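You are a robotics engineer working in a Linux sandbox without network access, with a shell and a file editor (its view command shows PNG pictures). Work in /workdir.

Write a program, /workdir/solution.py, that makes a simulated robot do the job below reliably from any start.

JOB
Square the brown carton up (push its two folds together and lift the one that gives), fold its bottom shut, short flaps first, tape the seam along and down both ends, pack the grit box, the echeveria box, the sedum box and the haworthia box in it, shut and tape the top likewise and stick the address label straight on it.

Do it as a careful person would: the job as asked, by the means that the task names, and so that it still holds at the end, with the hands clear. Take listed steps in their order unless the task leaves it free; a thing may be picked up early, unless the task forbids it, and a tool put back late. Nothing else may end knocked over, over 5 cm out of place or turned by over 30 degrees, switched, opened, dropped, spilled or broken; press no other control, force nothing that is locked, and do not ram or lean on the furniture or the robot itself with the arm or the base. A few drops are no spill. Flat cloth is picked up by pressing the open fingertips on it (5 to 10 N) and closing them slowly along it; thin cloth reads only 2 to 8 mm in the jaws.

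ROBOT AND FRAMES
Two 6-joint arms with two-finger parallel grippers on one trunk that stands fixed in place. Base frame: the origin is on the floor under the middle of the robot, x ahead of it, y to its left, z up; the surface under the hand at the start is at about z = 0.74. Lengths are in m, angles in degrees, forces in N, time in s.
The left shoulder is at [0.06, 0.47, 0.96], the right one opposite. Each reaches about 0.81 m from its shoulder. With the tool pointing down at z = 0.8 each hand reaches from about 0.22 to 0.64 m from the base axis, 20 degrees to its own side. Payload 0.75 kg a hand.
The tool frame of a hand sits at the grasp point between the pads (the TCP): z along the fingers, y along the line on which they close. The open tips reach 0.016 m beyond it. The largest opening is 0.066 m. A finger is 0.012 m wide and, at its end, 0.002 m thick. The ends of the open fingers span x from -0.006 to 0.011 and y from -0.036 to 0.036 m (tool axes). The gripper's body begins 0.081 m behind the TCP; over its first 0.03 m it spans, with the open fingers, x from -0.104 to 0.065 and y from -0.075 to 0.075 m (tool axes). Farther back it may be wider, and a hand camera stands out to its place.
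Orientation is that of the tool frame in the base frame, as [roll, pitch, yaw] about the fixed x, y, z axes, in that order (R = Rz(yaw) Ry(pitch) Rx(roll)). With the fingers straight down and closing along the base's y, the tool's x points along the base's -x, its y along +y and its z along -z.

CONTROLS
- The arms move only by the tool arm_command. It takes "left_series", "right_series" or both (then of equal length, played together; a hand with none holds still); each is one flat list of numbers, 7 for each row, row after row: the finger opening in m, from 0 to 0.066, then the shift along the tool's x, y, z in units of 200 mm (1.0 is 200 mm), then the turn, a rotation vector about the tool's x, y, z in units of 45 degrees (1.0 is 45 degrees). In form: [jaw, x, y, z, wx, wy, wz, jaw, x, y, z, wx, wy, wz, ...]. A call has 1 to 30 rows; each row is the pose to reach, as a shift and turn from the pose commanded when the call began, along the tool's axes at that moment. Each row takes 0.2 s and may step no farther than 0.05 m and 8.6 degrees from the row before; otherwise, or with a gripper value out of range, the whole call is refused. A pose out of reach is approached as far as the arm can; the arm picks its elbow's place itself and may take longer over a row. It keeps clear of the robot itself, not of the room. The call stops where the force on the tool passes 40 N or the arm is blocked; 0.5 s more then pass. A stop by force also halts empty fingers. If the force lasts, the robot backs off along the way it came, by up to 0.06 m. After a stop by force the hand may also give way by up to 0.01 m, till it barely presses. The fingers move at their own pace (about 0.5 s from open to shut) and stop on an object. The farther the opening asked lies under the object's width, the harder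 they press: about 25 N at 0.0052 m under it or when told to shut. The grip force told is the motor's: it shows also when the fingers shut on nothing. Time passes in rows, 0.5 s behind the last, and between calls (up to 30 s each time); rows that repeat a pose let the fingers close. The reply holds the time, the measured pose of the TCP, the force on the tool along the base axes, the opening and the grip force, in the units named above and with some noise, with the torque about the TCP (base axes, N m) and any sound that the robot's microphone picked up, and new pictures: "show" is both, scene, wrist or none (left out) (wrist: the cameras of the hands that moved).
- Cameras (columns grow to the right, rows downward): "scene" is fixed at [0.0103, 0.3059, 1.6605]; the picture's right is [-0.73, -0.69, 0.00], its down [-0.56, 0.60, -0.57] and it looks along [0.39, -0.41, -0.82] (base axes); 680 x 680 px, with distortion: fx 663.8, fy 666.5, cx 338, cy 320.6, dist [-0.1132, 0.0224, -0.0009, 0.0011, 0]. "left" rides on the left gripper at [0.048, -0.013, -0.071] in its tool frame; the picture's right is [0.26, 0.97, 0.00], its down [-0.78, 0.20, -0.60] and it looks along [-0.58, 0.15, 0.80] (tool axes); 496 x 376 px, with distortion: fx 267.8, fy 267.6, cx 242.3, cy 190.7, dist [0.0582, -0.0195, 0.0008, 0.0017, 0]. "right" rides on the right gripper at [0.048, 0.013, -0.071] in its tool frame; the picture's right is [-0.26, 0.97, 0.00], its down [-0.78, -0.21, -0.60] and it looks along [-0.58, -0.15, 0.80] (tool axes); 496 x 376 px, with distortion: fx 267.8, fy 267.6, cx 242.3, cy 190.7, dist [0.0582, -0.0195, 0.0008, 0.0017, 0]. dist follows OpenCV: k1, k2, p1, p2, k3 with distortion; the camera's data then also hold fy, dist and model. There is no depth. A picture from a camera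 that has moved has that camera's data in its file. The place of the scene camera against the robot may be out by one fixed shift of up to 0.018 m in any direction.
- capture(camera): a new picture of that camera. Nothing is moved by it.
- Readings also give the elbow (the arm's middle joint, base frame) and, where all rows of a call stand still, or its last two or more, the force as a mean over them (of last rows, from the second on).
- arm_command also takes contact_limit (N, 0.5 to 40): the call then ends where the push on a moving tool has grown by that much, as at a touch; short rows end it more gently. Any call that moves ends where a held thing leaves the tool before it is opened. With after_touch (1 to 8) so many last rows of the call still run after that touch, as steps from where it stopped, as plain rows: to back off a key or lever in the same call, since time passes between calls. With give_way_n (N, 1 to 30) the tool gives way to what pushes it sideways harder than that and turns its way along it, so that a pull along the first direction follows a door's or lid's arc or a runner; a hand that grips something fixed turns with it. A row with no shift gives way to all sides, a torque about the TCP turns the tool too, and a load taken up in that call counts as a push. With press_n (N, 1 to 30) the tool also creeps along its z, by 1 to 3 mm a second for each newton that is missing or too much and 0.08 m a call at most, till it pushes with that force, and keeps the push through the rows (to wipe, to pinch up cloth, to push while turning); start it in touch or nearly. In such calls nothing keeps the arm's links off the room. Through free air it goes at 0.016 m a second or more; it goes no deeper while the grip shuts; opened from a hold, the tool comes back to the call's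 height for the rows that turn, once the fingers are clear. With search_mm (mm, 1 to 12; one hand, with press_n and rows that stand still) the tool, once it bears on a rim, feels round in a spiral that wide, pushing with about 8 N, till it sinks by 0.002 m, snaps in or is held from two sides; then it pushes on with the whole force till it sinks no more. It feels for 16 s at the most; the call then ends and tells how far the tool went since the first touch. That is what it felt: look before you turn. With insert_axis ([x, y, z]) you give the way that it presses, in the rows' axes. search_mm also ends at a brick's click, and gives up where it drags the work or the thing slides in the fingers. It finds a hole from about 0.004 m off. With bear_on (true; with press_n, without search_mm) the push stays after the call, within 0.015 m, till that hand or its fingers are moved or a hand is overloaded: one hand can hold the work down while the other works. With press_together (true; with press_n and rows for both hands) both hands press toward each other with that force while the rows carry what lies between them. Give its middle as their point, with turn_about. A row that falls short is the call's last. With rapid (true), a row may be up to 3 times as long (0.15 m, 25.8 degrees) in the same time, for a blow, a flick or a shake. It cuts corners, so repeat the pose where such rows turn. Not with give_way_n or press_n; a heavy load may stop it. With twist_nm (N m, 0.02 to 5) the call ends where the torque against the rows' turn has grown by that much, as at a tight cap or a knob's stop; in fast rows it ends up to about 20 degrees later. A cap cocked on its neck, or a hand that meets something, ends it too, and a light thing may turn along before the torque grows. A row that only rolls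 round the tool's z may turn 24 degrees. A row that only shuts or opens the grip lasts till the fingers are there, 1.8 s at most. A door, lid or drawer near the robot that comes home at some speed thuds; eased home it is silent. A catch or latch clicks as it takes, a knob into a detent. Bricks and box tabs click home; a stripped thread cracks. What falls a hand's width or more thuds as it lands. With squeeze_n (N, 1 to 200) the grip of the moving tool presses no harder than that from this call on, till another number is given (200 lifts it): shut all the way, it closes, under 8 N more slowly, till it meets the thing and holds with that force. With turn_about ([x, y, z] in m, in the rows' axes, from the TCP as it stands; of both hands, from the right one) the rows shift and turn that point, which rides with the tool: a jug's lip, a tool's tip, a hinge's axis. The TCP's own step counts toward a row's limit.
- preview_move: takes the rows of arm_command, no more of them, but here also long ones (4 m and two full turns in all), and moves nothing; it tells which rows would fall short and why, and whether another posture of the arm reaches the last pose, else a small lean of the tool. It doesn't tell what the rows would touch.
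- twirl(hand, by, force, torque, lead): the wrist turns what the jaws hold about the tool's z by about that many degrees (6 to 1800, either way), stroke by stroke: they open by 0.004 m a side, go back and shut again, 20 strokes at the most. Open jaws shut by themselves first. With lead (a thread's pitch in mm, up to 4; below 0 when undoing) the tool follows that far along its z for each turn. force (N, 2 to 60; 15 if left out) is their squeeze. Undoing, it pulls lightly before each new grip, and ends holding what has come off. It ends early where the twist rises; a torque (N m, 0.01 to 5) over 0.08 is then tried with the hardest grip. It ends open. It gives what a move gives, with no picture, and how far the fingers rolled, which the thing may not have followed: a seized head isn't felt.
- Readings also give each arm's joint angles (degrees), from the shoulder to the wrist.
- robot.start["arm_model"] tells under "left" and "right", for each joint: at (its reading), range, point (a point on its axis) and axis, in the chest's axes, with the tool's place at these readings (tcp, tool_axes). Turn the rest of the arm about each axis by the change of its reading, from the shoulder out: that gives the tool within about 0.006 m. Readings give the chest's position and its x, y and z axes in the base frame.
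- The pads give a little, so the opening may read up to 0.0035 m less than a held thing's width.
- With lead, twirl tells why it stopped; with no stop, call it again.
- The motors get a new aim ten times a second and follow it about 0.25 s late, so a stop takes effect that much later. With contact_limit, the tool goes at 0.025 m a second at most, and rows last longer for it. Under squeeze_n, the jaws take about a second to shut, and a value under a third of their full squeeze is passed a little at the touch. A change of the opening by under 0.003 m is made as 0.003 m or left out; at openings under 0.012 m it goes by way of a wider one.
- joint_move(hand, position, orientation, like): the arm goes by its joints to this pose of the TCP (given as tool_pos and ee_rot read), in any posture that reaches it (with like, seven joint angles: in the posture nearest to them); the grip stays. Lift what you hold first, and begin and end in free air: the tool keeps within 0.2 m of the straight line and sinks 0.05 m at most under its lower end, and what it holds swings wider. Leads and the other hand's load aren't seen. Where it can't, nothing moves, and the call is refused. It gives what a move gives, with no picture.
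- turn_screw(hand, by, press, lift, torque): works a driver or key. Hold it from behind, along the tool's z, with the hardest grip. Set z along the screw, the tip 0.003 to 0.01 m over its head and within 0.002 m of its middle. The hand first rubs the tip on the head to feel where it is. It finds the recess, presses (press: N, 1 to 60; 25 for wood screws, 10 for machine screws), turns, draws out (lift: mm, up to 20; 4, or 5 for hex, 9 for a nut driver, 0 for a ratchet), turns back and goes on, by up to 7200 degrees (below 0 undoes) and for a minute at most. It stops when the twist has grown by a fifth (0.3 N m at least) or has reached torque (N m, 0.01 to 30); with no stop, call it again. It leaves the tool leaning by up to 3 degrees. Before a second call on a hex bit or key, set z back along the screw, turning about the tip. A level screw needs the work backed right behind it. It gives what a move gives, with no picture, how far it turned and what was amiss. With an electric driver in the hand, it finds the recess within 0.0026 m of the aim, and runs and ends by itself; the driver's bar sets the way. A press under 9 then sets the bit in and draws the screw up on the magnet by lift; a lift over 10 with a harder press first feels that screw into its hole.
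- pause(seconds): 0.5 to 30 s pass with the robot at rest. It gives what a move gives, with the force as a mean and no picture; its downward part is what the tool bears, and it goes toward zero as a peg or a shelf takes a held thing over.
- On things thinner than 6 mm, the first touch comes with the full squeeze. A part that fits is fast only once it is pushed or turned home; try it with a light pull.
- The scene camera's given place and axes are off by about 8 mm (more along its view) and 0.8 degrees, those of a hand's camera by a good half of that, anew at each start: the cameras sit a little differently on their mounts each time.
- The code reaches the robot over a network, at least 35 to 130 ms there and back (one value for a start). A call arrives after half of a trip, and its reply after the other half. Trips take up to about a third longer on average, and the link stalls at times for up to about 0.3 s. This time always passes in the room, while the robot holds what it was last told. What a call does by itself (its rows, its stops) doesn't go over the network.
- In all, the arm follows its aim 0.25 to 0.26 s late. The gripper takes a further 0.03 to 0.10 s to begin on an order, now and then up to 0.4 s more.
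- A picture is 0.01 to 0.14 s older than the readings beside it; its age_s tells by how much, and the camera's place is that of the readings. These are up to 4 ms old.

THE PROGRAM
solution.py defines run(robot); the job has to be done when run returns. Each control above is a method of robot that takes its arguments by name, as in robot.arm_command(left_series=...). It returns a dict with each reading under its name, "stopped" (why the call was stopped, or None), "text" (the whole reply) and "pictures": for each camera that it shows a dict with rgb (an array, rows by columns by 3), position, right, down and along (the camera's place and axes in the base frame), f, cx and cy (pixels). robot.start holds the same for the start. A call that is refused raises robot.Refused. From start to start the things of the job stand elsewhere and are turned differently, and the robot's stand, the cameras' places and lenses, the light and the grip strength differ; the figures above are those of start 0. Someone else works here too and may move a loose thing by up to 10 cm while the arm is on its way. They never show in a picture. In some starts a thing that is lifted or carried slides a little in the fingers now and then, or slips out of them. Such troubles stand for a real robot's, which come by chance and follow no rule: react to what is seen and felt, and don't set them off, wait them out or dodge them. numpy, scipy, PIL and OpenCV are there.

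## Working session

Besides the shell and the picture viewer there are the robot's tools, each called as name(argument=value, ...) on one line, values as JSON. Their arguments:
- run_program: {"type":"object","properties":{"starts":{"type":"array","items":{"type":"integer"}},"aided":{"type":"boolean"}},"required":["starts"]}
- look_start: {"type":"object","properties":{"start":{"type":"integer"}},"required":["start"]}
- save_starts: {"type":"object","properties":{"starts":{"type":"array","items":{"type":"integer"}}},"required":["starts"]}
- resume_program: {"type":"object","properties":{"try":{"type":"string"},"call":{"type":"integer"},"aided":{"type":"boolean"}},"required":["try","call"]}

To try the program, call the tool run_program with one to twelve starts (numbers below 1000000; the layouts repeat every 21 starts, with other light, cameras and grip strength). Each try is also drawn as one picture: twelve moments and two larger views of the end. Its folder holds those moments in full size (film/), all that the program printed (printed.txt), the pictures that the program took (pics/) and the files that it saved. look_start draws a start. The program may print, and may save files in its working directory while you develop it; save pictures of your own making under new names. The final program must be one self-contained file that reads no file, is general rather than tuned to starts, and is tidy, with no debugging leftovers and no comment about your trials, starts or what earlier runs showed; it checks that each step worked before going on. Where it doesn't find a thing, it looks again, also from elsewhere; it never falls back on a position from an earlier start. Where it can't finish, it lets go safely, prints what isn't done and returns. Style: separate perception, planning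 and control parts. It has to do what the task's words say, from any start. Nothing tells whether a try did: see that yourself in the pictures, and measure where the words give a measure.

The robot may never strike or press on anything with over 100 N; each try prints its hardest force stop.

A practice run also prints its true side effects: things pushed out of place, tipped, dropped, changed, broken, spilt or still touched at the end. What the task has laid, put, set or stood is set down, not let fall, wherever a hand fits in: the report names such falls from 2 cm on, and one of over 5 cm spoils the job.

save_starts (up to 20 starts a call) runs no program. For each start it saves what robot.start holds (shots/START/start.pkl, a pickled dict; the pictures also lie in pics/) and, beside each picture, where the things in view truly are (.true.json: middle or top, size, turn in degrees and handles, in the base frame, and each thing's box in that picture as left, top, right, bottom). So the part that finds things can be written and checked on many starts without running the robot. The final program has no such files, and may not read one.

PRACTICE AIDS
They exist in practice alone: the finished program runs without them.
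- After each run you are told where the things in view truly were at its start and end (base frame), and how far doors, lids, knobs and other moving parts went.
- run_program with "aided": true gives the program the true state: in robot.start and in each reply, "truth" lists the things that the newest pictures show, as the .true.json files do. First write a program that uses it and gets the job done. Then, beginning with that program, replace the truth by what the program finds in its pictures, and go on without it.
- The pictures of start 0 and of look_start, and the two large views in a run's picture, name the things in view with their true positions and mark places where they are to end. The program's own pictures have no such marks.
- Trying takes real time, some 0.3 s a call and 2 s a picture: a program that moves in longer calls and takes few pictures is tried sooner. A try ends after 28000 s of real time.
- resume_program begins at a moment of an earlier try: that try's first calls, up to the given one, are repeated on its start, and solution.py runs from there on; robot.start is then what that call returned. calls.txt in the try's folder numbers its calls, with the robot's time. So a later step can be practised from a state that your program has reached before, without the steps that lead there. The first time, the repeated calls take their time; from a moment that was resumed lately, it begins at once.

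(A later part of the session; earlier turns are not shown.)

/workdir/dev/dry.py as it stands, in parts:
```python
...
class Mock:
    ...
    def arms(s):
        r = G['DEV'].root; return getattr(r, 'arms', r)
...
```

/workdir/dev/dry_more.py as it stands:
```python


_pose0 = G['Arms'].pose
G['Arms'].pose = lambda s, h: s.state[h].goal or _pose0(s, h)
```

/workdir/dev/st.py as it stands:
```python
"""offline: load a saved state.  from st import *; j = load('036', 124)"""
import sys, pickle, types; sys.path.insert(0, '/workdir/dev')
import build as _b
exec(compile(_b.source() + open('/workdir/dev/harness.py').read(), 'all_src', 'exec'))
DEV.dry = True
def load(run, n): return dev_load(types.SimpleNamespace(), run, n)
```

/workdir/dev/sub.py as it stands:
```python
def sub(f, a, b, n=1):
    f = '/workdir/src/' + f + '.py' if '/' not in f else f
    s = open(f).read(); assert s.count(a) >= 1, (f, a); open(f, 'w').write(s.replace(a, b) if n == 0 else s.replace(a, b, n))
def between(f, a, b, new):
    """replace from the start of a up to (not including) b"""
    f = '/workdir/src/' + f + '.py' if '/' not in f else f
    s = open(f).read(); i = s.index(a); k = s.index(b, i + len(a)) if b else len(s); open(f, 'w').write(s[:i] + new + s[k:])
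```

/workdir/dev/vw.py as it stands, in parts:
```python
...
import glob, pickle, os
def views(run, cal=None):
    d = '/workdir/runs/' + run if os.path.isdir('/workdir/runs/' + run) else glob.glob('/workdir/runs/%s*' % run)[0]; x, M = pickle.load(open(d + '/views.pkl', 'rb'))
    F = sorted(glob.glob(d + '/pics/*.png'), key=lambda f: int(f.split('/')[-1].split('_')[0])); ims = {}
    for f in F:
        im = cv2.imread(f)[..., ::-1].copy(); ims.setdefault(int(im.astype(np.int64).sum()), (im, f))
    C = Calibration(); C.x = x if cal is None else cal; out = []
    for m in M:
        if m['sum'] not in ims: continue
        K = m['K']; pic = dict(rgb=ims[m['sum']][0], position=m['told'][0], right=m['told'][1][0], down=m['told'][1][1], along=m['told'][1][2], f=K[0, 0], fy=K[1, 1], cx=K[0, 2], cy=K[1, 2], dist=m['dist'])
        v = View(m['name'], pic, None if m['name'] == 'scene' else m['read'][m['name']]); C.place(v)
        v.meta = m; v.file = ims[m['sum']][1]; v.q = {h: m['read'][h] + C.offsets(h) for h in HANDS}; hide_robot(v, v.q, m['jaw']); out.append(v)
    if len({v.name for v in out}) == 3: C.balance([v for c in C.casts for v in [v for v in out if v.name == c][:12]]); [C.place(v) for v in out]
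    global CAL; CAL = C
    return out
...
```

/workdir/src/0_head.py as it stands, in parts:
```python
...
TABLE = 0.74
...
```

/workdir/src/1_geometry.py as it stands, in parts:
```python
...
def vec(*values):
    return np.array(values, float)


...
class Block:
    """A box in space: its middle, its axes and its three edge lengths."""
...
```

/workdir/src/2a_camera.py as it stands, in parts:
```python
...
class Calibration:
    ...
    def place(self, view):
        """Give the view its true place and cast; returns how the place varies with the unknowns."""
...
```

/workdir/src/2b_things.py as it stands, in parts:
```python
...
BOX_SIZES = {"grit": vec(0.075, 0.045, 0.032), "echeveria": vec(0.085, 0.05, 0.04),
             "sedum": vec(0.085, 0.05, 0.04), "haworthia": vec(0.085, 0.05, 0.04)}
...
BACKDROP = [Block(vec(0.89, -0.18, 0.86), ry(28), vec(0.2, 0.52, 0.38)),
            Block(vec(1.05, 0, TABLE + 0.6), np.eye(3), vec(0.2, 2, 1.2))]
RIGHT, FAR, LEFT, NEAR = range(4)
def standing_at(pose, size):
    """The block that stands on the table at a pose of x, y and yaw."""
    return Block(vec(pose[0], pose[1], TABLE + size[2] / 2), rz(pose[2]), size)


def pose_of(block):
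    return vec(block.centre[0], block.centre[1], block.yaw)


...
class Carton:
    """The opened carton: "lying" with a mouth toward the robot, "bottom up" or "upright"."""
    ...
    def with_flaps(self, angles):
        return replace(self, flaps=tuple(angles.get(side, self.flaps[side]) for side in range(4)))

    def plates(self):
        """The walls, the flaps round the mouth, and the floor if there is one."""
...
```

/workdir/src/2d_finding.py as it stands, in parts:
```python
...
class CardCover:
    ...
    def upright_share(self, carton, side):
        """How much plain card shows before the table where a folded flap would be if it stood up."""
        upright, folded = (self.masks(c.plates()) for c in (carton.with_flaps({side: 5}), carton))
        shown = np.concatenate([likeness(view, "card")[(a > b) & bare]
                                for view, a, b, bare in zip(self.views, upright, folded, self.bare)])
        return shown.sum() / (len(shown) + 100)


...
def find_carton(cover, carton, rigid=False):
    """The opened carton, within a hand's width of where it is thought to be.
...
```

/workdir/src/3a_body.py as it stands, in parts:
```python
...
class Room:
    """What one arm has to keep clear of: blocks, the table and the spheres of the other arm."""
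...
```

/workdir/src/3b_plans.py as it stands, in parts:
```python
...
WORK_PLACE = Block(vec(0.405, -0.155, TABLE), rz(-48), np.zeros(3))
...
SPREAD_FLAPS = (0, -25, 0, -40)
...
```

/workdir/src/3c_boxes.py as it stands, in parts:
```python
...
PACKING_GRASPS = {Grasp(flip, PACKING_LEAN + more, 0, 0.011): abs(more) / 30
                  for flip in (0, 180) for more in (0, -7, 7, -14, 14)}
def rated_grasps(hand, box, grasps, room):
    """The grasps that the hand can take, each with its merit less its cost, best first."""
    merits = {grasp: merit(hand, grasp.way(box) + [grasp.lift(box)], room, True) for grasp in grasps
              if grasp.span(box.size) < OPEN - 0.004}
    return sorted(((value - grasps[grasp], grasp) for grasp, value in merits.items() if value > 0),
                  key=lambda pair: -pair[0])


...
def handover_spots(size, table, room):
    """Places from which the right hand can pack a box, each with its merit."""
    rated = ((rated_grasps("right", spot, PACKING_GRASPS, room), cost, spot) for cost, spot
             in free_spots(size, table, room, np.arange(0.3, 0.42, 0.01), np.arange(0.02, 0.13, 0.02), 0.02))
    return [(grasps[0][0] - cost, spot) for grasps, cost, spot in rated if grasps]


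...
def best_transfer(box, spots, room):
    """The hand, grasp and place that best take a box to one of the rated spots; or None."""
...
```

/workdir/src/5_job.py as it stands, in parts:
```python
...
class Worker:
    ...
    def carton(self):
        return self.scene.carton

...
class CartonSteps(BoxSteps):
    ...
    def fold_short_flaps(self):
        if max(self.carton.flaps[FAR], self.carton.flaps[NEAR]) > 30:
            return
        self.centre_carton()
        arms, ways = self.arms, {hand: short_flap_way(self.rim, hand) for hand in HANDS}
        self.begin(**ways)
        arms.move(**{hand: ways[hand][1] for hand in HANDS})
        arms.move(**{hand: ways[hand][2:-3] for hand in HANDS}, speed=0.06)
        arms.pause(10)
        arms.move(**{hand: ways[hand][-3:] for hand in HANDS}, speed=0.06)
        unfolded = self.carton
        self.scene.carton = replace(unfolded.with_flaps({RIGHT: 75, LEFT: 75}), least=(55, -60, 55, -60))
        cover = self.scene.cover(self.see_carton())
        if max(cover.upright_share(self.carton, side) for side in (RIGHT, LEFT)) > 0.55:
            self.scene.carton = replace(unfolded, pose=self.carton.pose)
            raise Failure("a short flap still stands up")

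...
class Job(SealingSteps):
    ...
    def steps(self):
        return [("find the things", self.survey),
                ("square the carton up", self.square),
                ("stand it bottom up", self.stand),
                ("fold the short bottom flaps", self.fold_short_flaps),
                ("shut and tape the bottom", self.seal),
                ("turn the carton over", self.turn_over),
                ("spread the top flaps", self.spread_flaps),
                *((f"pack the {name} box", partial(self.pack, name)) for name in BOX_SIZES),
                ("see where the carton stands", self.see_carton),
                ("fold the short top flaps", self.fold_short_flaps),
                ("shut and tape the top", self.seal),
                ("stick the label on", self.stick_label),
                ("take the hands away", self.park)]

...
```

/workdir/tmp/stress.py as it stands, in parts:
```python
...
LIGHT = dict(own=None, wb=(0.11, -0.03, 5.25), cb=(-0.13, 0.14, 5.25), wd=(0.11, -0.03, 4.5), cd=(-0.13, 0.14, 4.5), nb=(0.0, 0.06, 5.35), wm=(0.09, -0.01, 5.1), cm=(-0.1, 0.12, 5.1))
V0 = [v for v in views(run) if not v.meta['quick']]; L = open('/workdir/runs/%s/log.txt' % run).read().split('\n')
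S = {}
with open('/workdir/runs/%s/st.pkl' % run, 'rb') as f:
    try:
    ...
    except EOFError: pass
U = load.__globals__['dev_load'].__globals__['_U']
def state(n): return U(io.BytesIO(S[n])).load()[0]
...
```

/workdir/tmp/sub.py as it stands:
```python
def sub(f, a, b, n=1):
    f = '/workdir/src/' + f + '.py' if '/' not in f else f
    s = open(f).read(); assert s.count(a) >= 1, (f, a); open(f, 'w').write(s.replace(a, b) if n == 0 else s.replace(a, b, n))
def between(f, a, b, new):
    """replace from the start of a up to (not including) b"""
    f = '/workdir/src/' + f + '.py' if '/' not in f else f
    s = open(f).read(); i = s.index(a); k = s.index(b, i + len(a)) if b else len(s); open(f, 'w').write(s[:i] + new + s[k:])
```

```bash
cd /workdir && ./py - <<'E'
from sub import *
sub('/workdir/dev/vw.py', 'def views(run, cal=None):', 'def views(run, cal=None, only=None):')
sub('/workdir/dev/vw.py', "        if m['sum'] not in ims: continue\n", "        if m['sum'] not in ims or only and not only(m): continue\n")
E
cat > tmp/us.py <<'E'
"""upright_share on logged runs: before (standing) and after (folded) the short flaps' fold"""
from vw import *
import sys, io, pickle, builtins
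print = builtins.print
U = load.__globals__['dev_load'].__globals__['_U']
for run in sys.argv[1:]:
    L = open('/workdir/runs/%s/log.txt' % run).read().split('\n')
    marks = [(int(l.split()[0]), l) for l in L if ' == ' in l]; out = []
    want = [(k, tag) for (n, l), (m, _) in zip(marks, marks[1:]) if 'fold the short' in l for k, tag in ((n, 'up'), (m, 'folded'))]
    S = {}
    with open('/workdir/runs/%s/st.pkl' % run, 'rb') as f:
        try:
            while True:
                k, b = pickle.load(f)
                if k in dict(want): S[k] = b
        except EOFError: pass
    V = views(run, only=lambda m: not m['quick'] and any(0 <= k - m['n'] < 25 for k, _ in want))
    for k, tag in want:
        j = U(io.BytesIO(S[k])).load()[0]; W = [v for v in V if v.meta['n'] <= k][-3:]
        for v in W: j.arms.calibration.place(v)
        c = j.carton if tag == 'folded' else j.carton.with_flaps({RIGHT: 75, LEFT: 75})
        cover = j.scene.cover(W)
        if tag == 'up': c = find_carton(cover, replace(c, least=(55, -60, 55, -60)))[0]
        out.append('%s %.2f %.2f' % (tag, *(cover.upright_share(c, s) for s in (RIGHT, LEFT))))
    print(run, ' | '.join(out), flush=True)
E
time timeout 500 ./py tmp/us.py 078_start13 078_start14 078_start15 078_start18 078_start25 078_start31 078_start32 078_start33
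```

```text
078_start13 up 0.90 0.93 | folded 0.11 0.16 | up 0.86 0.94 | folded 0.12 0.15
078_start14 up 0.93 0.03 | folded 0.10 0.02 | up 0.94 0.63 | folded 0.08 0.19
078_start15 up 0.83 0.90 | folded 0.08 0.10 | up 0.87 0.91 | folded 0.09 0.10
078_start18 up 0.83 0.91 | folded 0.09 0.10 | up 0.83 0.94 | folded 0.13 0.09
078_start25 up 0.82 0.69 | folded 0.10 0.17
078_start31 up 0.77 0.86 | folded 0.11 0.23 | up 0.86 0.89 | folded 0.12 0.14
078_start32 up 0.79 0.85 | folded 0.11 0.14 | up 0.82 0.92 | folded 0.12 0.12
078_start33 up 0.71 0.48 | folded 0.16 0.15 | up 0.44 0.55 | folded 0.07 0.08
real	1m0.529s
user	0m55.056s
sys	0m2.906s
```

```bash
cd /workdir && sed -i 's/for side in (RIGHT, LEFT)) > 0.55:/for side in (RIGHT, LEFT)) > 0.5:/' src/5_job.py && cat > tmp/ho2.py <<'E'
from st import *
import time, builtins
c = Carton("upright", pose_of(WORK_PLACE), 0, SPREAD_FLAPS); room = Room(BACKDROP + c.plates())
for edge in (0.245, 0.295, 0.32, 0.345):
    table = Block(vec(edge + 0.35, -0.15, TABLE - 0.5), np.eye(3), vec(0.7, 1.2, 1))
    for name, at in (('sedum', (0.45, 0.25, 30)), ('grit', (0.55, 0.2, 120)), ('sedum', (0.4, 0.3, 90))):
        t = time.time(); spots = handover_spots(BOX_SIZES[name], table, room); p = best_transfer(standing_at(at, BOX_SIZES[name]), spots, room)
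        g = rated_grasps('right', p[2], PACKING_GRASPS, room)[0]
        ok = np.mean([bool(rated_grasps('right', standing_at(pose_of(p[2]) + d, p[2].size), PACKING_GRASPS, room)) for d in np.random.default_rng(0).normal(size=(30, 3)) * (0.005, 0.005, 4)])
        builtins.print(edge, name, len(spots), p[0], p[1], np.round(pose_of(p[2]), 3), round(g[0], 2), g[1].lean, 'ok %.2f' % ok, '%.1fs' % (time.time() - t))
E
./py tmp/ho2.py; ./go 19 3
```

```text
0.245 sedum 327 left Grasp(turn=0, lean=0, tilt=0, offset=np.float64(-0.0)) [ 0.32  0.04 30.  ] 1.0 -6 ok 1.00 2.7s
0.245 grit 325 left Grasp(turn=0, lean=0, tilt=0, offset=np.float64(-0.0)) [  0.32   0.04 180.  ] 0.97 -6 ok 1.00 2.9s
0.245 sedum 327 left Grasp(turn=0, lean=0, tilt=0, offset=np.float64(-0.0)) [ 0.32  0.06 45.  ] 1.0 -6 ok 1.00 2.8s
0.295 sedum 166 left Grasp(turn=0, lean=0, tilt=0, offset=np.float64(-0.0)) [ 0.37  0.08 30.  ] 0.41 -20 ok 1.00 1.7s
0.295 grit 167 left Grasp(turn=180, lean=0, tilt=0, offset=np.float64(-0.0)) [   0.37    0.08 -150.  ] 0.37 -20 ok 1.00 1.9s
0.295 sedum 166 left Grasp(turn=0, lean=0, tilt=0, offset=np.float64(-0.0)) [ 0.37  0.08 30.  ] 0.41 -20 ok 1.00 1.7s
0.32 sedum 86 left Grasp(turn=0, lean=0, tilt=0, offset=np.float64(-0.0)) [ 0.39  0.08 30.  ] 0.18 -20 ok 0.90 1.2s
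0.32 grit 82 left Grasp(turn=180, lean=0, tilt=0, offset=np.float64(-0.0)) [   0.39    0.08 -150.  ] 0.14 -20 ok 0.90 1.3s
0.32 sedum 86 left Grasp(turn=0, lean=0, tilt=0, offset=np.float64(-0.0)) [ 0.39  0.08 30.  ] 0.18 -20 ok 0.90 1.2s
0.345 sedum 25 left Grasp(turn=0, lean=0, tilt=0, offset=np.float64(-0.0)) [ 0.39  0.08 30.  ] 0.18 -20 ok 0.90 0.8s
0.345 grit 26 left Grasp(turn=180, lean=0, tilt=0, offset=np.float64(-0.0)) [   0.39    0.08 -150.  ] 0.14 -20 ok 0.90 0.9s
0.345 sedum 25 left Grasp(turn=0, lean=0, tilt=0, offset=np.float64(-0.0)) [ 0.39  0.08 30.  ] 0.18 -20 ok 0.90 0.8s
    return [silhouette(view, solids) for view in self.views]
                                                 ^^^^^^^^^^
AttributeError: 'CardCover' object has no attribute 'views'
```

```bash
cd /workdir && cat go; grep -n "CardCover" dev/*.py; grep -n "def \|^class " dev/mock.py | head -50
```

```text
#!/bin/sh
cd /workdir && python3 dev/build.py dev/harness.py tmp/e.py && python3 dev/dry.py $1 2>&1 | tail -${2:-8}
dev/dry.py:43:G['tape_share'] = G['box_share'] = lambda *a: 1; G['find_label'] = lambda v, p, h: (Block(vec(0, 0, 0), G['rz'](p[len(p) // 2][2]), G['LABEL']), 2); G['CardCover'].__init__ = lambda *a: None; G['CardCover'].score = lambda *a: 0grep: dev/mock.py: No such file or directory
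```

```bash
cd /workdir && sed -i "43s/G\['CardCover'\].score = /G['CardCover'].score = G['CardCover'].upright_share = /" dev/dry.py && ./go 19 6
```

```text
   MOCK: arms 24 mm apart after call 446
810 ALL DONE
810 end at call 810 real 29 s
dry run ok, calls up to 810
```

run_program(starts=[44,45,47,48,53,75,67,59], aided=true)

```text
start 44: the program ran to its end; ended at 966 s after 810 calls; force stops 0; side effects: none; picture: runs/082_start44/film.png
truly, at the start (base frame, m): brown carton middle [0.451, -0.049, 0.742], turned -82.0 degrees; grit box middle [0.572, 0.273, 0.756], turned -1.0 degrees; brown carton inside top [0.409, -0.055, 0.818], turned -82.0 degrees; echeveria box middle [0.447, 0.158, 0.76], turned 149.0 degrees; sedum box middle [0.429, 0.274, 0.76], turned 9.0 degrees; haworthia box middle [0.57, 0.146, 0.76], turned -144.0 degrees; address label middle [0.673, 0.18, 0.815], turned -77.0 degrees; brown carton left bottom flap middle [0.364, -0.026, 0.748], turned to 0.0 degrees (shut 90.0, open 0.0); brown carton front bottom flap middle [0.366, -0.061, 0.742], turned to 0.0 degrees (shut 90.0, open 0.0); brown carton left wall middle [0.446, -0.014, 0.748], turned to 2.0 degrees (shut 90.0, open 0.0); brown carton back bottom flap middle [0.388, -0.21, 0.751], turned to 0.0 degrees (shut 90.0, open 0.0); brown carton right bottom flap middle [0.397, -0.244, 0.744], turned to -0.0 degrees (shut 90.0, open 0.0); brown carton back wall middle [0.473, -0.197, 0.751], turned to 178.0 degrees (shut 90.0, open 0.0); brown carton left top flap middle [0.527, -0.002, 0.748], turned to 0.0 degrees (shut 90.0, open 0.0); brown carton front top flap middle [0.536, -0.036, 0.742], turned to 0.0 degrees (shut 90.0, open 0.0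); brown carton right wall middle [0.478, -0.232, 0.744], turned to 2.0 degrees (shut 90.0, open 0.0)
truly, at the end (base frame, m): brown carton middle [0.484, -0.155, 0.79], turned -93.0 degrees; grit box middle [0.383, 0.064, 0.756], turned 48.0 degrees; echeveria box middle [0.47, 0.375, 0.76], turned -165.0 degrees; sedum box middle [0.429, 0.274, 0.76], turned 9.0 degrees; haworthia box middle [0.57, 0.146, 0.76], turned -144.0 degrees; address label middle [0.673, 0.18, 0.815], turned -77.0 degrees; brown carton right top flap middle [0.401, -0.267, 0.872], turned to -11.1 degrees (shut 90.0, open 0.0); brown carton right wall middle [0.401, -0.26, 0.79], turned to 92.1 degrees (shut 90.0, open 0.0); red tape gun middle [0.558, -0.447, 0.769], turned 11.0 degrees; brown carton front top flap middle [0.484, -0.155, 0.876], turned to 0.1 degrees (shut 90.0, open 0.0)
truly, parts that move: brown carton left bottom flap turns from 90 (shut) to 0 (open) degrees: 0 at the start, 0 to 135.3 on the way, 89.9 at the end; brown carton front bottom flap turns from 90 (shut) to 0 (open) degrees: 0 at the start, 0 to 90.3 on the way, 90.2 at the end; brown carton left wall turns from 90 (shut) to 0 (open) degrees: 2 at the start, 2 to 135 on the way, 92.1 at the end; brown carton back bottom flap turns from 90 (shut) to 0 (open) degrees: 0 at the start, -1.8 to 90.3 on the way, 90.2 at the end; brown carton right bottom flap turns from 90 (shut) to 0 (open) degrees: -0 at the start, -0 to 129.1 on the way, 89.9 at the end; brown carton back wall turns from 90 (shut) to 0 (open) degrees: 178 at the start, 45 to 178 on the way, 87.9 at the end; brown carton left top flap turns from 90 (shut) to 0 (open) degrees: 0 at the start, -2.6 to 0 on the way, -1 at the end; brown carton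 front top flap turns from 90 (shut) to 0 (open) degrees: 0 at the start, -16.8 to 7.7 on the way, 0.1 at the end
602 Could not pack the grit box: the grit box does not go down to its place.
694 Could not pack the grit box: the grit box does not go down to its place.
755 Could not pack the grit box: a move was stopped: stopped in row 6 (right hand): the held thing left the tool; the commanded pose is now the measured one.
797 Could not pack the grit box: a move was stopped: stopped in row 6 (right hand): the held thing left the tool; the commanded pose is now the measured one.
810 GAVE UP at step 7
810 end at call 810 real 1291 s

start 45: the program ran to its end; ended at 1336 s after 1035 calls; force stops 0; side effects: none; picture: runs/082_start45/film.png
truly, at the start (base frame, m): brown carton middle [0.447, -0.096, 0.742], turned -65.0 degrees; grit box middle [0.429, 0.358, 0.756], turned 18.0 degrees; brown carton inside top [0.409, -0.114, 0.818], turned -65.0 degrees; echeveria box middle [0.357, 0.162, 0.76], turned -179.0 degrees; sedum box middle [0.387, 0.26, 0.76], turned -179.0 degrees; haworthia box middle [0.491, 0.144, 0.76], turned -26.0 degrees; address label middle [0.607, 0.055, 0.815], turned -91.0 degrees; brown carton left bottom flap middle [0.357, -0.099, 0.748], turned to 0.0 degrees (shut 90.0, open 0.0); brown carton front bottom flap middle [0.369, -0.133, 0.742], turned to 0.0 degrees (shut 90.0, open 0.0); brown carton left wall middle [0.432, -0.064, 0.748], turned to 2.0 degrees (shut 90.0, open 0.0); brown carton left top flap middle [0.506, -0.028, 0.748], turned to 0.0 degrees (shut 90.0, open 0.0); brown carton back bottom flap middle [0.433, -0.268, 0.751], turned to 0.0 degrees (shut 90.0, open 0.0); brown carton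 front top flap middle [0.525, -0.059, 0.742], turned to 0.0 degrees (shut 90.0, open 0.0); brown carton back wall middle [0.511, -0.231, 0.751], turned to 178.0 degrees (shut 90.0, open 0.0); brown carton right bottom flap middle [0.452, -0.298, 0.744], turned to -0.0 degrees (shut 90.0, open 0.0); label feeder middle [0.64, 0.055, 0.777], turned -91.0 degrees
truly, at the end (base frame, m): brown carton middle [0.466, -0.106, 0.79], turned -47.0 degrees; address label middle [0.433, -0.133, 0.841], turned -137.0 degrees; red tape gun middle [0.512, -0.479, 0.769], turned 36.0 degrees; brown carton right top flap middle [0.459, -0.21, 0.834], turned to 90.0 degrees (shut 90.0, open 0.0); brown carton back top flap middle [0.378, -0.181, 0.838], turned to 90.2 degrees (shut 90.0, open 0.0); brown carton back wall middle [0.35, -0.207, 0.79], turned to 88.0 degrees (shut 90.0, open 0.0); brown carton right wall middle [0.484, -0.239, 0.79], turned to 92.0 degrees (shut 90.0, open 0.0)
truly, parts that move: brown carton left bottom flap turns from 90 (shut) to 0 (open) degrees: 0 at the start, 0 to 136.3 on the way, 89.7 at the end; brown carton front bottom flap turns from 90 (shut) to 0 (open) degrees: 0 at the start, -1.9 to 90.3 on the way, 90 at the end; brown carton left wall turns from 90 (shut) to 0 (open) degrees: 2 at the start, 2 to 135 on the way, 92 at the end; brown carton left top flap turns from 90 (shut) to 0 (open) degrees: 0 at the start, 0 to 127 on the way, 90 at the end; brown carton back bottom flap turns from 90 (shut) to 0 (open) degrees: 0 at the start, -5.3 to 90.3 on the way, 90 at the end; brown carton front top flap turns from 90 (shut) to 0 (open) degrees: 0 at the start, -45.9 to 90.3 on the way, 90.3 at the end; brown carton back wall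 turns from 90 (shut) to 0 (open) degrees: 178 at the start, 45 to 178 on the way, 88 at the end; brown carton right bottom flap turns from 90 (shut) to 0 (open) degrees: -0 at the start, -0 to 129.4 on the way, 89.7 at the end
1035 ALL DONE
1035 end at call 1035 real 1858 s

start 47: the program ran to its end; ended at 1397 s after 1079 calls; force stops 0; side effects: none; picture: runs/082_start47/film.png
truly, at the start (base frame, m): grit box middle [0.529, 0.253, 0.756], turned 47.0 degrees; brown carton inside top [0.438, -0.105, 0.818], turned -90.0 degrees; echeveria box middle [0.355, 0.061, 0.76], turned -24.0 degrees; sedum box middle [0.396, 0.205, 0.76], turned 85.0 degrees; haworthia box middle [0.532, 0.089, 0.76], turned 101.0 degrees; address label middle [0.628, 0.12, 0.815], turned -90.0 degrees; brown carton front bottom flap middle [0.394, -0.105, 0.742], turned to 0.0 degrees (shut 90.0, open 0.0); brown carton left bottom flap middle [0.398, -0.07, 0.748], turned to 0.0 degrees (shut 90.0, open 0.0); brown carton back bottom flap middle [0.394, -0.255, 0.751], turned to 0.0 degrees (shut 90.0, open 0.0); brown carton left wall middle [0.48, -0.07, 0.748], turned to 2.0 degrees (shut 90.0, open 0.0); brown carton right bottom flap middle [0.397, -0.29, 0.744], turned to -0.0 degrees (shut 90.0, open 0.0); brown carton back wall middle [0.48, -0.255, 0.751], turned to 178.0 degrees (shut 90.0, open 0.0); brown carton right wall middle [0.48, -0.29, 0.744], turned to 2.0 degrees (shut 90.0, open 0.0); brown carton left top flap middle [0.562, -0.07, 0.748], turned to 0.0 degrees (shut 90.0, open 0.0); brown carton front top flap middle [0.566, -0.105, 0.742], turned to 0.0 degrees (shut 90.0, open 0.0); brown carton back top flap middle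 [0.566, -0.255, 0.751], turned to 0.0 degrees (shut 90.0, open 0.0)
truly, at the end (base frame, m): brown carton middle [0.47, -0.104, 0.79], turned -46.0 degrees; address label middle [0.434, -0.131, 0.84], turned -136.0 degrees; red tape gun middle [0.54, -0.512, 0.769], turned 13.0 degrees; brown carton right top flap middle [0.465, -0.207, 0.834], turned to 89.9 degrees (shut 90.0, open 0.0); brown carton back top flap middle [0.383, -0.179, 0.838], turned to 90.2 degrees (shut 90.0, open 0.0); brown carton back wall middle [0.355, -0.206, 0.79], turned to 87.9 degrees (shut 90.0, open 0.0); brown carton right wall middle [0.49, -0.236, 0.79], turned to 92.1 degrees (shut 90.0, open 0.0)
truly, parts that move: brown carton front bottom flap turns from 90 (shut) to 0 (open) degrees: 0 at the start, -2.1 to 90.3 on the way, 90 at the end; brown carton left bottom flap turns from 90 (shut) to 0 (open) degrees: 0 at the start, 0 to 135.5 on the way, 89.7 at the end; brown carton back bottom flap turns from 90 (shut) to 0 (open) degrees: 0 at the start, -2.4 to 90.3 on the way, 90 at the end; brown carton left wall turns from 90 (shut) to 0 (open) degrees: 2 at the start, 2 to 135 on the way, 92.1 at the end; brown carton right bottom flap turns from 90 (shut) to 0 (open) degrees: -0 at the start, -0.1 to 129.6 on the way, 89.7 at the end; brown carton back wall turns from 90 (shut) to 0 (open) degrees: 178 at the start, 45 to 178 on the way, 87.9 at the end; brown carton right wall turns from 90 (shut) to 0 (open) degrees: 2 at the start, 2 to 135 on the way, 92.1 at the end; brown carton left top flap turns from 90 (shut) to 0 (open) degrees: 0 at the start, 0 to 126.9 on the way, 89.9 at the end
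1078 ALL DONE
1078 end at call 1078 real 1907 s

start 48: the program ran to its end; ended at 1244 s after 978 calls; force stops 0; side effects: none; picture: runs/082_start48/film.png
truly, at the start (base frame, m): brown carton middle [0.485, -0.139, 0.742], turned -104.0 degrees; grit box middle [0.582, 0.19, 0.756], turned -86.0 degrees; brown carton inside top [0.444, -0.128, 0.818], turned -104.0 degrees; echeveria box middle [0.369, 0.156, 0.76], turned -20.0 degrees; sedum box middle [0.471, 0.264, 0.76], turned 117.0 degrees; haworthia box middle [0.503, 0.052, 0.76], turned 179.0 degrees; address label middle [0.662, 0.095, 0.815], turned -79.0 degrees; brown carton left bottom flap middle [0.414, -0.085, 0.748], turned to 0.0 degrees (shut 90.0, open 0.0); brown carton front bottom flap middle [0.401, -0.118, 0.742], turned to 0.0 degrees (shut 90.0, open 0.0); brown carton back bottom flap middle [0.365, -0.263, 0.751], turned to 0.0 degrees (shut 90.0, open 0.0); brown carton left wall middle [0.494, -0.104, 0.748], turned to 2.0 degrees (shut 90.0, open 0.0); brown carton back wall middle [0.449, -0.284, 0.751], turned to 178.0 degrees (shut 90.0, open 0.0); brown carton left top flap middle [0.574, -0.124, 0.748], turned to 0.0 degrees (shut 90.0, open 0.0); brown carton front top flap middle [0.569, -0.159, 0.742], turned to 0.0 degrees (shut 90.0, open 0.0); brown carton back top flap middle [0.533, -0.305, 0.751], turned to 0.0 degrees (shut 90.0, open 0.0)
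truly, at the end (base frame, m): brown carton middle [0.467, -0.099, 0.79], turned -46.0 degrees; address label middle [0.434, -0.124, 0.84], turned -137.0 degrees; red tape gun middle [0.562, -0.522, 0.769], turned 0.0 degrees; brown carton right top flap middle [0.462, -0.203, 0.834], turned to 90.0 degrees (shut 90.0, open 0.0); brown carton back top flap middle [0.38, -0.176, 0.838], turned to 90.2 degrees (shut 90.0, open 0.0); brown carton back wall middle [0.353, -0.202, 0.79], turned to 88.0 degrees (shut 90.0, open 0.0); brown carton right wall middle [0.488, -0.231, 0.79], turned to 92.0 degrees (shut 90.0, open 0.0)
truly, parts that move: brown carton left bottom flap turns from 90 (shut) to 0 (open) degrees: 0 at the start, 0 to 134 on the way, 89.7 at the end; brown carton front bottom flap turns from 90 (shut) to 0 (open) degrees: 0 at the start, -0.6 to 90.3 on the way, 90 at the end; brown carton back bottom flap turns from 90 (shut) to 0 (open) degrees: 0 at the start, -1 to 90.3 on the way, 90 at the end; brown carton left wall turns from 90 (shut) to 0 (open) degrees: 2 at the start, 2 to 135 on the way, 92 at the end; brown carton back wall turns from 90 (shut) to 0 (open) degrees: 178 at the start, 45 to 178 on the way, 88 at the end; brown carton left top flap turns from 90 (shut) to 0 (open) degrees: 0 at the start, 0 to 126.9 on the way, 90 at the end; brown carton front top flap turns from 90 (shut) to 0 (open) degrees: 0 at the start, -43.6 to 90.3 on the way, 90.3 at the end; brown carton back top flap turns from 90 (shut) to 0 (open) degrees: 0 at the start, -73.4 to 90.3 on the way, 90.2 at the end
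978 ALL DONE
978 end at call 978 real 1803 s

start 53: the program ran to its end; ended at 1412 s after 1104 calls; force stops 0; side effects: none; picture: runs/082_start53/film.png
truly, at the start (base frame, m): brown carton middle [0.413, -0.126, 0.742], turned -96.0 degrees; grit box middle [0.463, 0.155, 0.756], turned 92.0 degrees; brown carton inside top [0.371, -0.122, 0.818], turned -96.0 degrees; echeveria box middle [0.351, 0.087, 0.76], turned -63.0 degrees; sedum box middle [0.385, 0.266, 0.76], turned -77.0 degrees; haworthia box middle [0.485, 0.033, 0.76], turned 178.0 degrees; address label middle [0.562, 0.193, 0.815], turned -103.0 degrees; label feeder middle [0.594, 0.186, 0.777], turned -103.0 degrees; brown carton left bottom flap middle [0.335, -0.083, 0.748], turned to 0.0 degrees (shut 90.0, open 0.0); brown carton front bottom flap middle [0.327, -0.118, 0.742], turned to 0.0 degrees (shut 90.0, open 0.0); brown carton left wall middle [0.417, -0.091, 0.748], turned to 2.0 degrees (shut 90.0, open 0.0); brown carton back bottom flap middle [0.313, -0.267, 0.751], turned to 0.0 degrees (shut 90.0, open 0.0); brown carton right bottom flap middle [0.313, -0.302, 0.744], turned to -0.0 degrees (shut 90.0, open 0.0); brown carton back wall middle [0.399, -0.275, 0.751], turned to 178.0 degrees (shut 90.0, open 0.0); brown carton left top flap middle [0.499, -0.099, 0.748], turned to 0.0 degrees (shut 90.0, open 0.0); brown carton front top flap middle [0.499, -0.135, 0.742], turned to 0.0 degrees (shut 90.0, open 0.0)
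truly, at the end (base frame, m): brown carton middle [0.458, -0.117, 0.79], turned -45.0 degrees; address label middle [0.423, -0.145, 0.84], turned -135.0 degrees; red tape gun middle [0.478, -0.549, 0.769], turned 35.0 degrees; brown carton back top flap middle [0.373, -0.195, 0.838], turned to 90.2 degrees (shut 90.0, open 0.0); brown carton right top flap middle [0.455, -0.22, 0.834], turned to 90.0 degrees (shut 90.0, open 0.0); brown carton back wall middle [0.346, -0.222, 0.79], turned to 87.9 degrees (shut 90.0, open 0.0); brown carton right wall middle [0.481, -0.248, 0.79], turned to 92.1 degrees (shut 90.0, open 0.0)
truly, parts that move: brown carton left bottom flap turns from 90 (shut) to 0 (open) degrees: 0 at the start, 0 to 133.7 on the way, 89.7 at the end; brown carton front bottom flap turns from 90 (shut) to 0 (open) degrees: 0 at the start, -1.5 to 90.3 on the way, 90 at the end; brown carton left wall turns from 90 (shut) to 0 (open) degrees: 2 at the start, 2 to 135 on the way, 92.1 at the end; brown carton back bottom flap turns from 90 (shut) to 0 (open) degrees: 0 at the start, -3 to 90.3 on the way, 90 at the end; brown carton right bottom flap turns from 90 (shut) to 0 (open) degrees: -0 at the start, -0.1 to 130.2 on the way, 89.7 at the end; brown carton back wall turns from 90 (shut) to 0 (open) degrees: 178 at the start, 45 to 178 on the way, 87.9 at the end; brown carton left top flap turns from 90 (shut) to 0 (open) degrees: 0 at the start, 0 to 127.1 on the way, 90 at the end; brown carton front top flap turns from 90 (shut) to 0 (open) degrees: 0 at the start, -38.2 to 90.3 on the way, 90.3 at the end
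1104 ALL DONE
1104 end at call 1104 real 1954 s

start 75: the program ran to its end; ended at 1473 s after 1131 calls; force stops 0; side effects: none; picture: runs/082_start75/film.png
truly, at the start (base frame, m): grit box middle [0.367, 0.151, 0.756], turned -27.0 degrees; brown carton inside top [0.449, -0.165, 0.818], turned -99.0 degrees; echeveria box middle [0.391, 0.046, 0.76], turned 121.0 degrees; sedum box middle [0.481, 0.239, 0.76], turned -19.0 degrees; haworthia box middle [0.533, 0.013, 0.76], turned 23.0 degrees; address label middle [0.629, 0.142, 0.815], turned -68.0 degrees; brown carton front bottom flap middle [0.405, -0.157, 0.742], turned to 0.0 degrees (shut 90.0, open 0.0); brown carton left bottom flap middle [0.415, -0.123, 0.748], turned to 0.0 degrees (shut 90.0, open 0.0); brown carton back bottom flap middle [0.381, -0.305, 0.751], turned to 0.0 degrees (shut 90.0, open 0.0); brown carton left wall middle [0.496, -0.137, 0.748], turned to 2.0 degrees (shut 90.0, open 0.0); brown carton right bottom flap middle [0.379, -0.341, 0.744], turned to -0.0 degrees (shut 90.0, open 0.0); brown carton back wall middle [0.466, -0.319, 0.751], turned to 178.0 degrees (shut 90.0, open 0.0); brown carton right wall middle [0.46, -0.354, 0.744], turned to 2.0 degrees (shut 90.0, open 0.0); label feeder middle [0.66, 0.155, 0.777], turned -68.0 degrees; brown carton left top flap middle [0.578, -0.15, 0.748], turned to 0.0 degrees (shut 90.0, open 0.0); brown carton front top flap middle [0.576, -0.186, 0.742], turned to 0.0 degrees (shut 90.0, open 0.0)
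truly, at the end (base frame, m): brown carton middle [0.461, -0.104, 0.79], turned -46.0 degrees; address label middle [0.429, -0.129, 0.841], turned -139.0 degrees; brown carton right top flap middle [0.456, -0.208, 0.834], turned to 90.0 degrees (shut 90.0, open 0.0); brown carton back top flap middle [0.374, -0.181, 0.838], turned to 90.2 degrees (shut 90.0, open 0.0); brown carton back wall middle [0.347, -0.207, 0.79], turned to 87.9 degrees (shut 90.0, open 0.0); brown carton right wall middle [0.481, -0.236, 0.79], turned to 92.1 degrees (shut 90.0, open 0.0); red tape gun middle [0.604, -0.588, 0.769], turned 19.0 degrees
truly, parts that move: brown carton front bottom flap turns from 90 (shut) to 0 (open) degrees: 0 at the start, -1.7 to 90.3 on the way, 90 at the end; brown carton left bottom flap turns from 90 (shut) to 0 (open) degrees: 0 at the start, 0 to 135 on the way, 89.7 at the end; brown carton back bottom flap turns from 90 (shut) to 0 (open) degrees: 0 at the start, -2.7 to 90.3 on the way, 90 at the end; brown carton left wall turns from 90 (shut) to 0 (open) degrees: 2 at the start, 2 to 135 on the way, 92.1 at the end; brown carton right bottom flap turns from 90 (shut) to 0 (open) degrees: -0 at the start, -0 to 133.3 on the way, 89.7 at the end; brown carton back wall turns from 90 (shut) to 0 (open) degrees: 178 at the start, 45 to 178 on the way, 87.9 at the end; brown carton right wall turns from 90 (shut) to 0 (open) degrees: 2 at the start, 2 to 135 on the way, 92.1 at the end; brown carton left top flap turns from 90 (shut) to 0 (open) degrees: 0 at the start, 0 to 127 on the way, 90 at the end
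1131 ALL DONE
1131 end at call 1131 real 1992 s

start 67: the program ran to its end; ended at 1329 s after 1043 calls; force stops 0; side effects: none; picture: runs/082_start67/film.png
truly, at the start (base frame, m): brown carton middle [0.508, -0.158, 0.742], turned -107.0 degrees; grit box middle [0.435, 0.209, 0.756], turned -75.0 degrees; brown carton inside top [0.468, -0.146, 0.818], turned -107.0 degrees; echeveria box middle [0.396, 0.076, 0.76], turned -23.0 degrees; sedum box middle [0.498, 0.057, 0.76], turned 88.0 degrees; haworthia box middle [0.548, 0.278, 0.76], turned 41.0 degrees; address label middle [0.611, 0.143, 0.815], turned -92.0 degrees; brown carton front bottom flap middle [0.425, -0.133, 0.742], turned to 0.0 degrees (shut 90.0, open 0.0); brown carton left bottom flap middle [0.439, -0.101, 0.748], turned to 0.0 degrees (shut 90.0, open 0.0); brown carton back bottom flap middle [0.382, -0.277, 0.751], turned to 0.0 degrees (shut 90.0, open 0.0); brown carton right bottom flap middle [0.376, -0.311, 0.744], turned to -0.0 degrees (shut 90.0, open 0.0); brown carton left wall middle [0.518, -0.124, 0.748], turned to 2.0 degrees (shut 90.0, open 0.0); brown carton back wall middle [0.465, -0.301, 0.751], turned to 178.0 degrees (shut 90.0, open 0.0); label feeder middle [0.643, 0.142, 0.777], turned -92.0 degrees; brown carton right wall middle [0.455, -0.335, 0.744], turned to 2.0 degrees (shut 90.0, open 0.0); brown carton left top flap middle [0.597, -0.148, 0.748], turned to 0.0 degrees (shut 90.0, open 0.0)
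truly, at the end (base frame, m): brown carton middle [0.463, -0.101, 0.79], turned -50.0 degrees; address label middle [0.43, -0.127, 0.84], turned -141.0 degrees; brown carton right top flap middle [0.451, -0.204, 0.834], turned to 90.0 degrees (shut 90.0, open 0.0); red tape gun middle [0.556, -0.525, 0.769], turned -2.0 degrees; brown carton back top flap middle [0.371, -0.171, 0.838], turned to 90.2 degrees (shut 90.0, open 0.0); brown carton right wall middle [0.475, -0.234, 0.79], turned to 92.0 degrees (shut 90.0, open 0.0); brown carton back wall middle [0.342, -0.196, 0.79], turned to 88.0 degrees (shut 90.0, open 0.0)
truly, parts that move: brown carton front bottom flap turns from 90 (shut) to 0 (open) degrees: 0 at the start, -0.4 to 90.3 on the way, 90 at the end; brown carton left bottom flap turns from 90 (shut) to 0 (open) degrees: 0 at the start, 0 to 132 on the way, 89.7 at the end; brown carton back bottom flap turns from 90 (shut) to 0 (open) degrees: 0 at the start, -0.8 to 90.3 on the way, 90 at the end; brown carton right bottom flap turns from 90 (shut) to 0 (open) degrees: -0 at the start, -0 to 124.2 on the way, 89.7 at the end; brown carton left wall turns from 90 (shut) to 0 (open) degrees: 2 at the start, 2 to 135 on the way, 92 at the end; brown carton back wall turns from 90 (shut) to 0 (open) degrees: 178 at the start, 45 to 178 on the way, 88 at the end; brown carton right wall turns from 90 (shut) to 0 (open) degrees: 2 at the start, 2 to 135 on the way, 92 at the end; brown carton left top flap turns from 90 (shut) to 0 (open) degrees: 0 at the start, 0 to 126.9 on the way, 90 at the end
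1043 ALL DONE
1043 end at call 1043 real 1833 s

start 59: the program ran to its end; ended at 1284 s after 977 calls; force stops 0; side effects: none; picture: runs/082_start59/film.png
truly, at the start (base frame, m): brown carton middle [0.467, -0.12, 0.742], turned -76.0 degrees; grit box middle [0.533, 0.162, 0.756], turned -110.0 degrees; brown carton inside top [0.427, -0.129, 0.818], turned -76.0 degrees; echeveria box middle [0.41, 0.105, 0.76], turned 63.0 degrees; sedum box middle [0.422, 0.241, 0.76], turned 100.0 degrees; haworthia box middle [0.535, 0.271, 0.76], turned -25.0 degrees; address label middle [0.667, 0.208, 0.815], turned -62.0 degrees; brown carton left bottom flap middle [0.379, -0.105, 0.748], turned to 0.0 degrees (shut 90.0, open 0.0); brown carton front bottom flap middle [0.384, -0.14, 0.742], turned to 0.0 degrees (shut 90.0, open 0.0); brown carton left wall middle [0.459, -0.085, 0.748], turned to 2.0 degrees (shut 90.0, open 0.0); brown carton back bottom flap middle [0.419, -0.286, 0.751], turned to 0.0 degrees (shut 90.0, open 0.0); brown carton back wall middle [0.503, -0.265, 0.751], turned to 178.0 degrees (shut 90.0, open 0.0); brown carton left top flap middle [0.539, -0.066, 0.748], turned to 0.0 degrees (shut 90.0, open 0.0); brown carton front top flap middle [0.551, -0.099, 0.742], turned to 0.0 degrees (shut 90.0, open 0.0); brown carton back top flap middle [0.587, -0.245, 0.751], turned to 0.0 degrees (shut 90.0, open 0.0); label feeder middle [0.696, 0.224, 0.777], turned -62.0 degrees
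truly, at the end (base frame, m): brown carton middle [0.48, -0.097, 0.79], turned -46.0 degrees; address label middle [0.447, -0.123, 0.84], turned -138.0 degrees; brown carton right top flap middle [0.475, -0.2, 0.834], turned to 90.0 degrees (shut 90.0, open 0.0); brown carton back top flap middle [0.394, -0.173, 0.838], turned to 90.2 degrees (shut 90.0, open 0.0); red tape gun middle [0.577, -0.429, 0.769], turned 11.0 degrees; brown carton back wall middle [0.366, -0.2, 0.79], turned to 88.1 degrees (shut 90.0, open 0.0); brown carton right wall middle [0.501, -0.229, 0.79], turned to 91.9 degrees (shut 90.0, open 0.0)
truly, parts that move: brown carton left bottom flap turns from 90 (shut) to 0 (open) degrees: 0 at the start, 0 to 131.7 on the way, 89.7 at the end; brown carton front bottom flap turns from 90 (shut) to 0 (open) degrees: 0 at the start, -0.8 to 90.3 on the way, 90 at the end; brown carton left wall turns from 90 (shut) to 0 (open) degrees: 2 at the start, 2 to 135 on the way, 91.9 at the end; brown carton back bottom flap turns from 90 (shut) to 0 (open) degrees: 0 at the start, -1.6 to 90.3 on the way, 90 at the end; brown carton back wall turns from 90 (shut) to 0 (open) degrees: 178 at the start, 45 to 178 on the way, 88.1 at the end; brown carton left top flap turns from 90 (shut) to 0 (open) degrees: 0 at the start, 0 to 126.9 on the way, 90 at the end; brown carton front top flap turns from 90 (shut) to 0 (open) degrees: 0 at the start, -42.7 to 90.3 on the way, 90.3 at the end; brown carton back top flap turns from 90 (shut) to 0 (open) degrees: 0 at the start, -75.9 to 90.3 on the way, 90.2 at the end
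975 ALL DONE
975 end at call 975 real 1787 s
```

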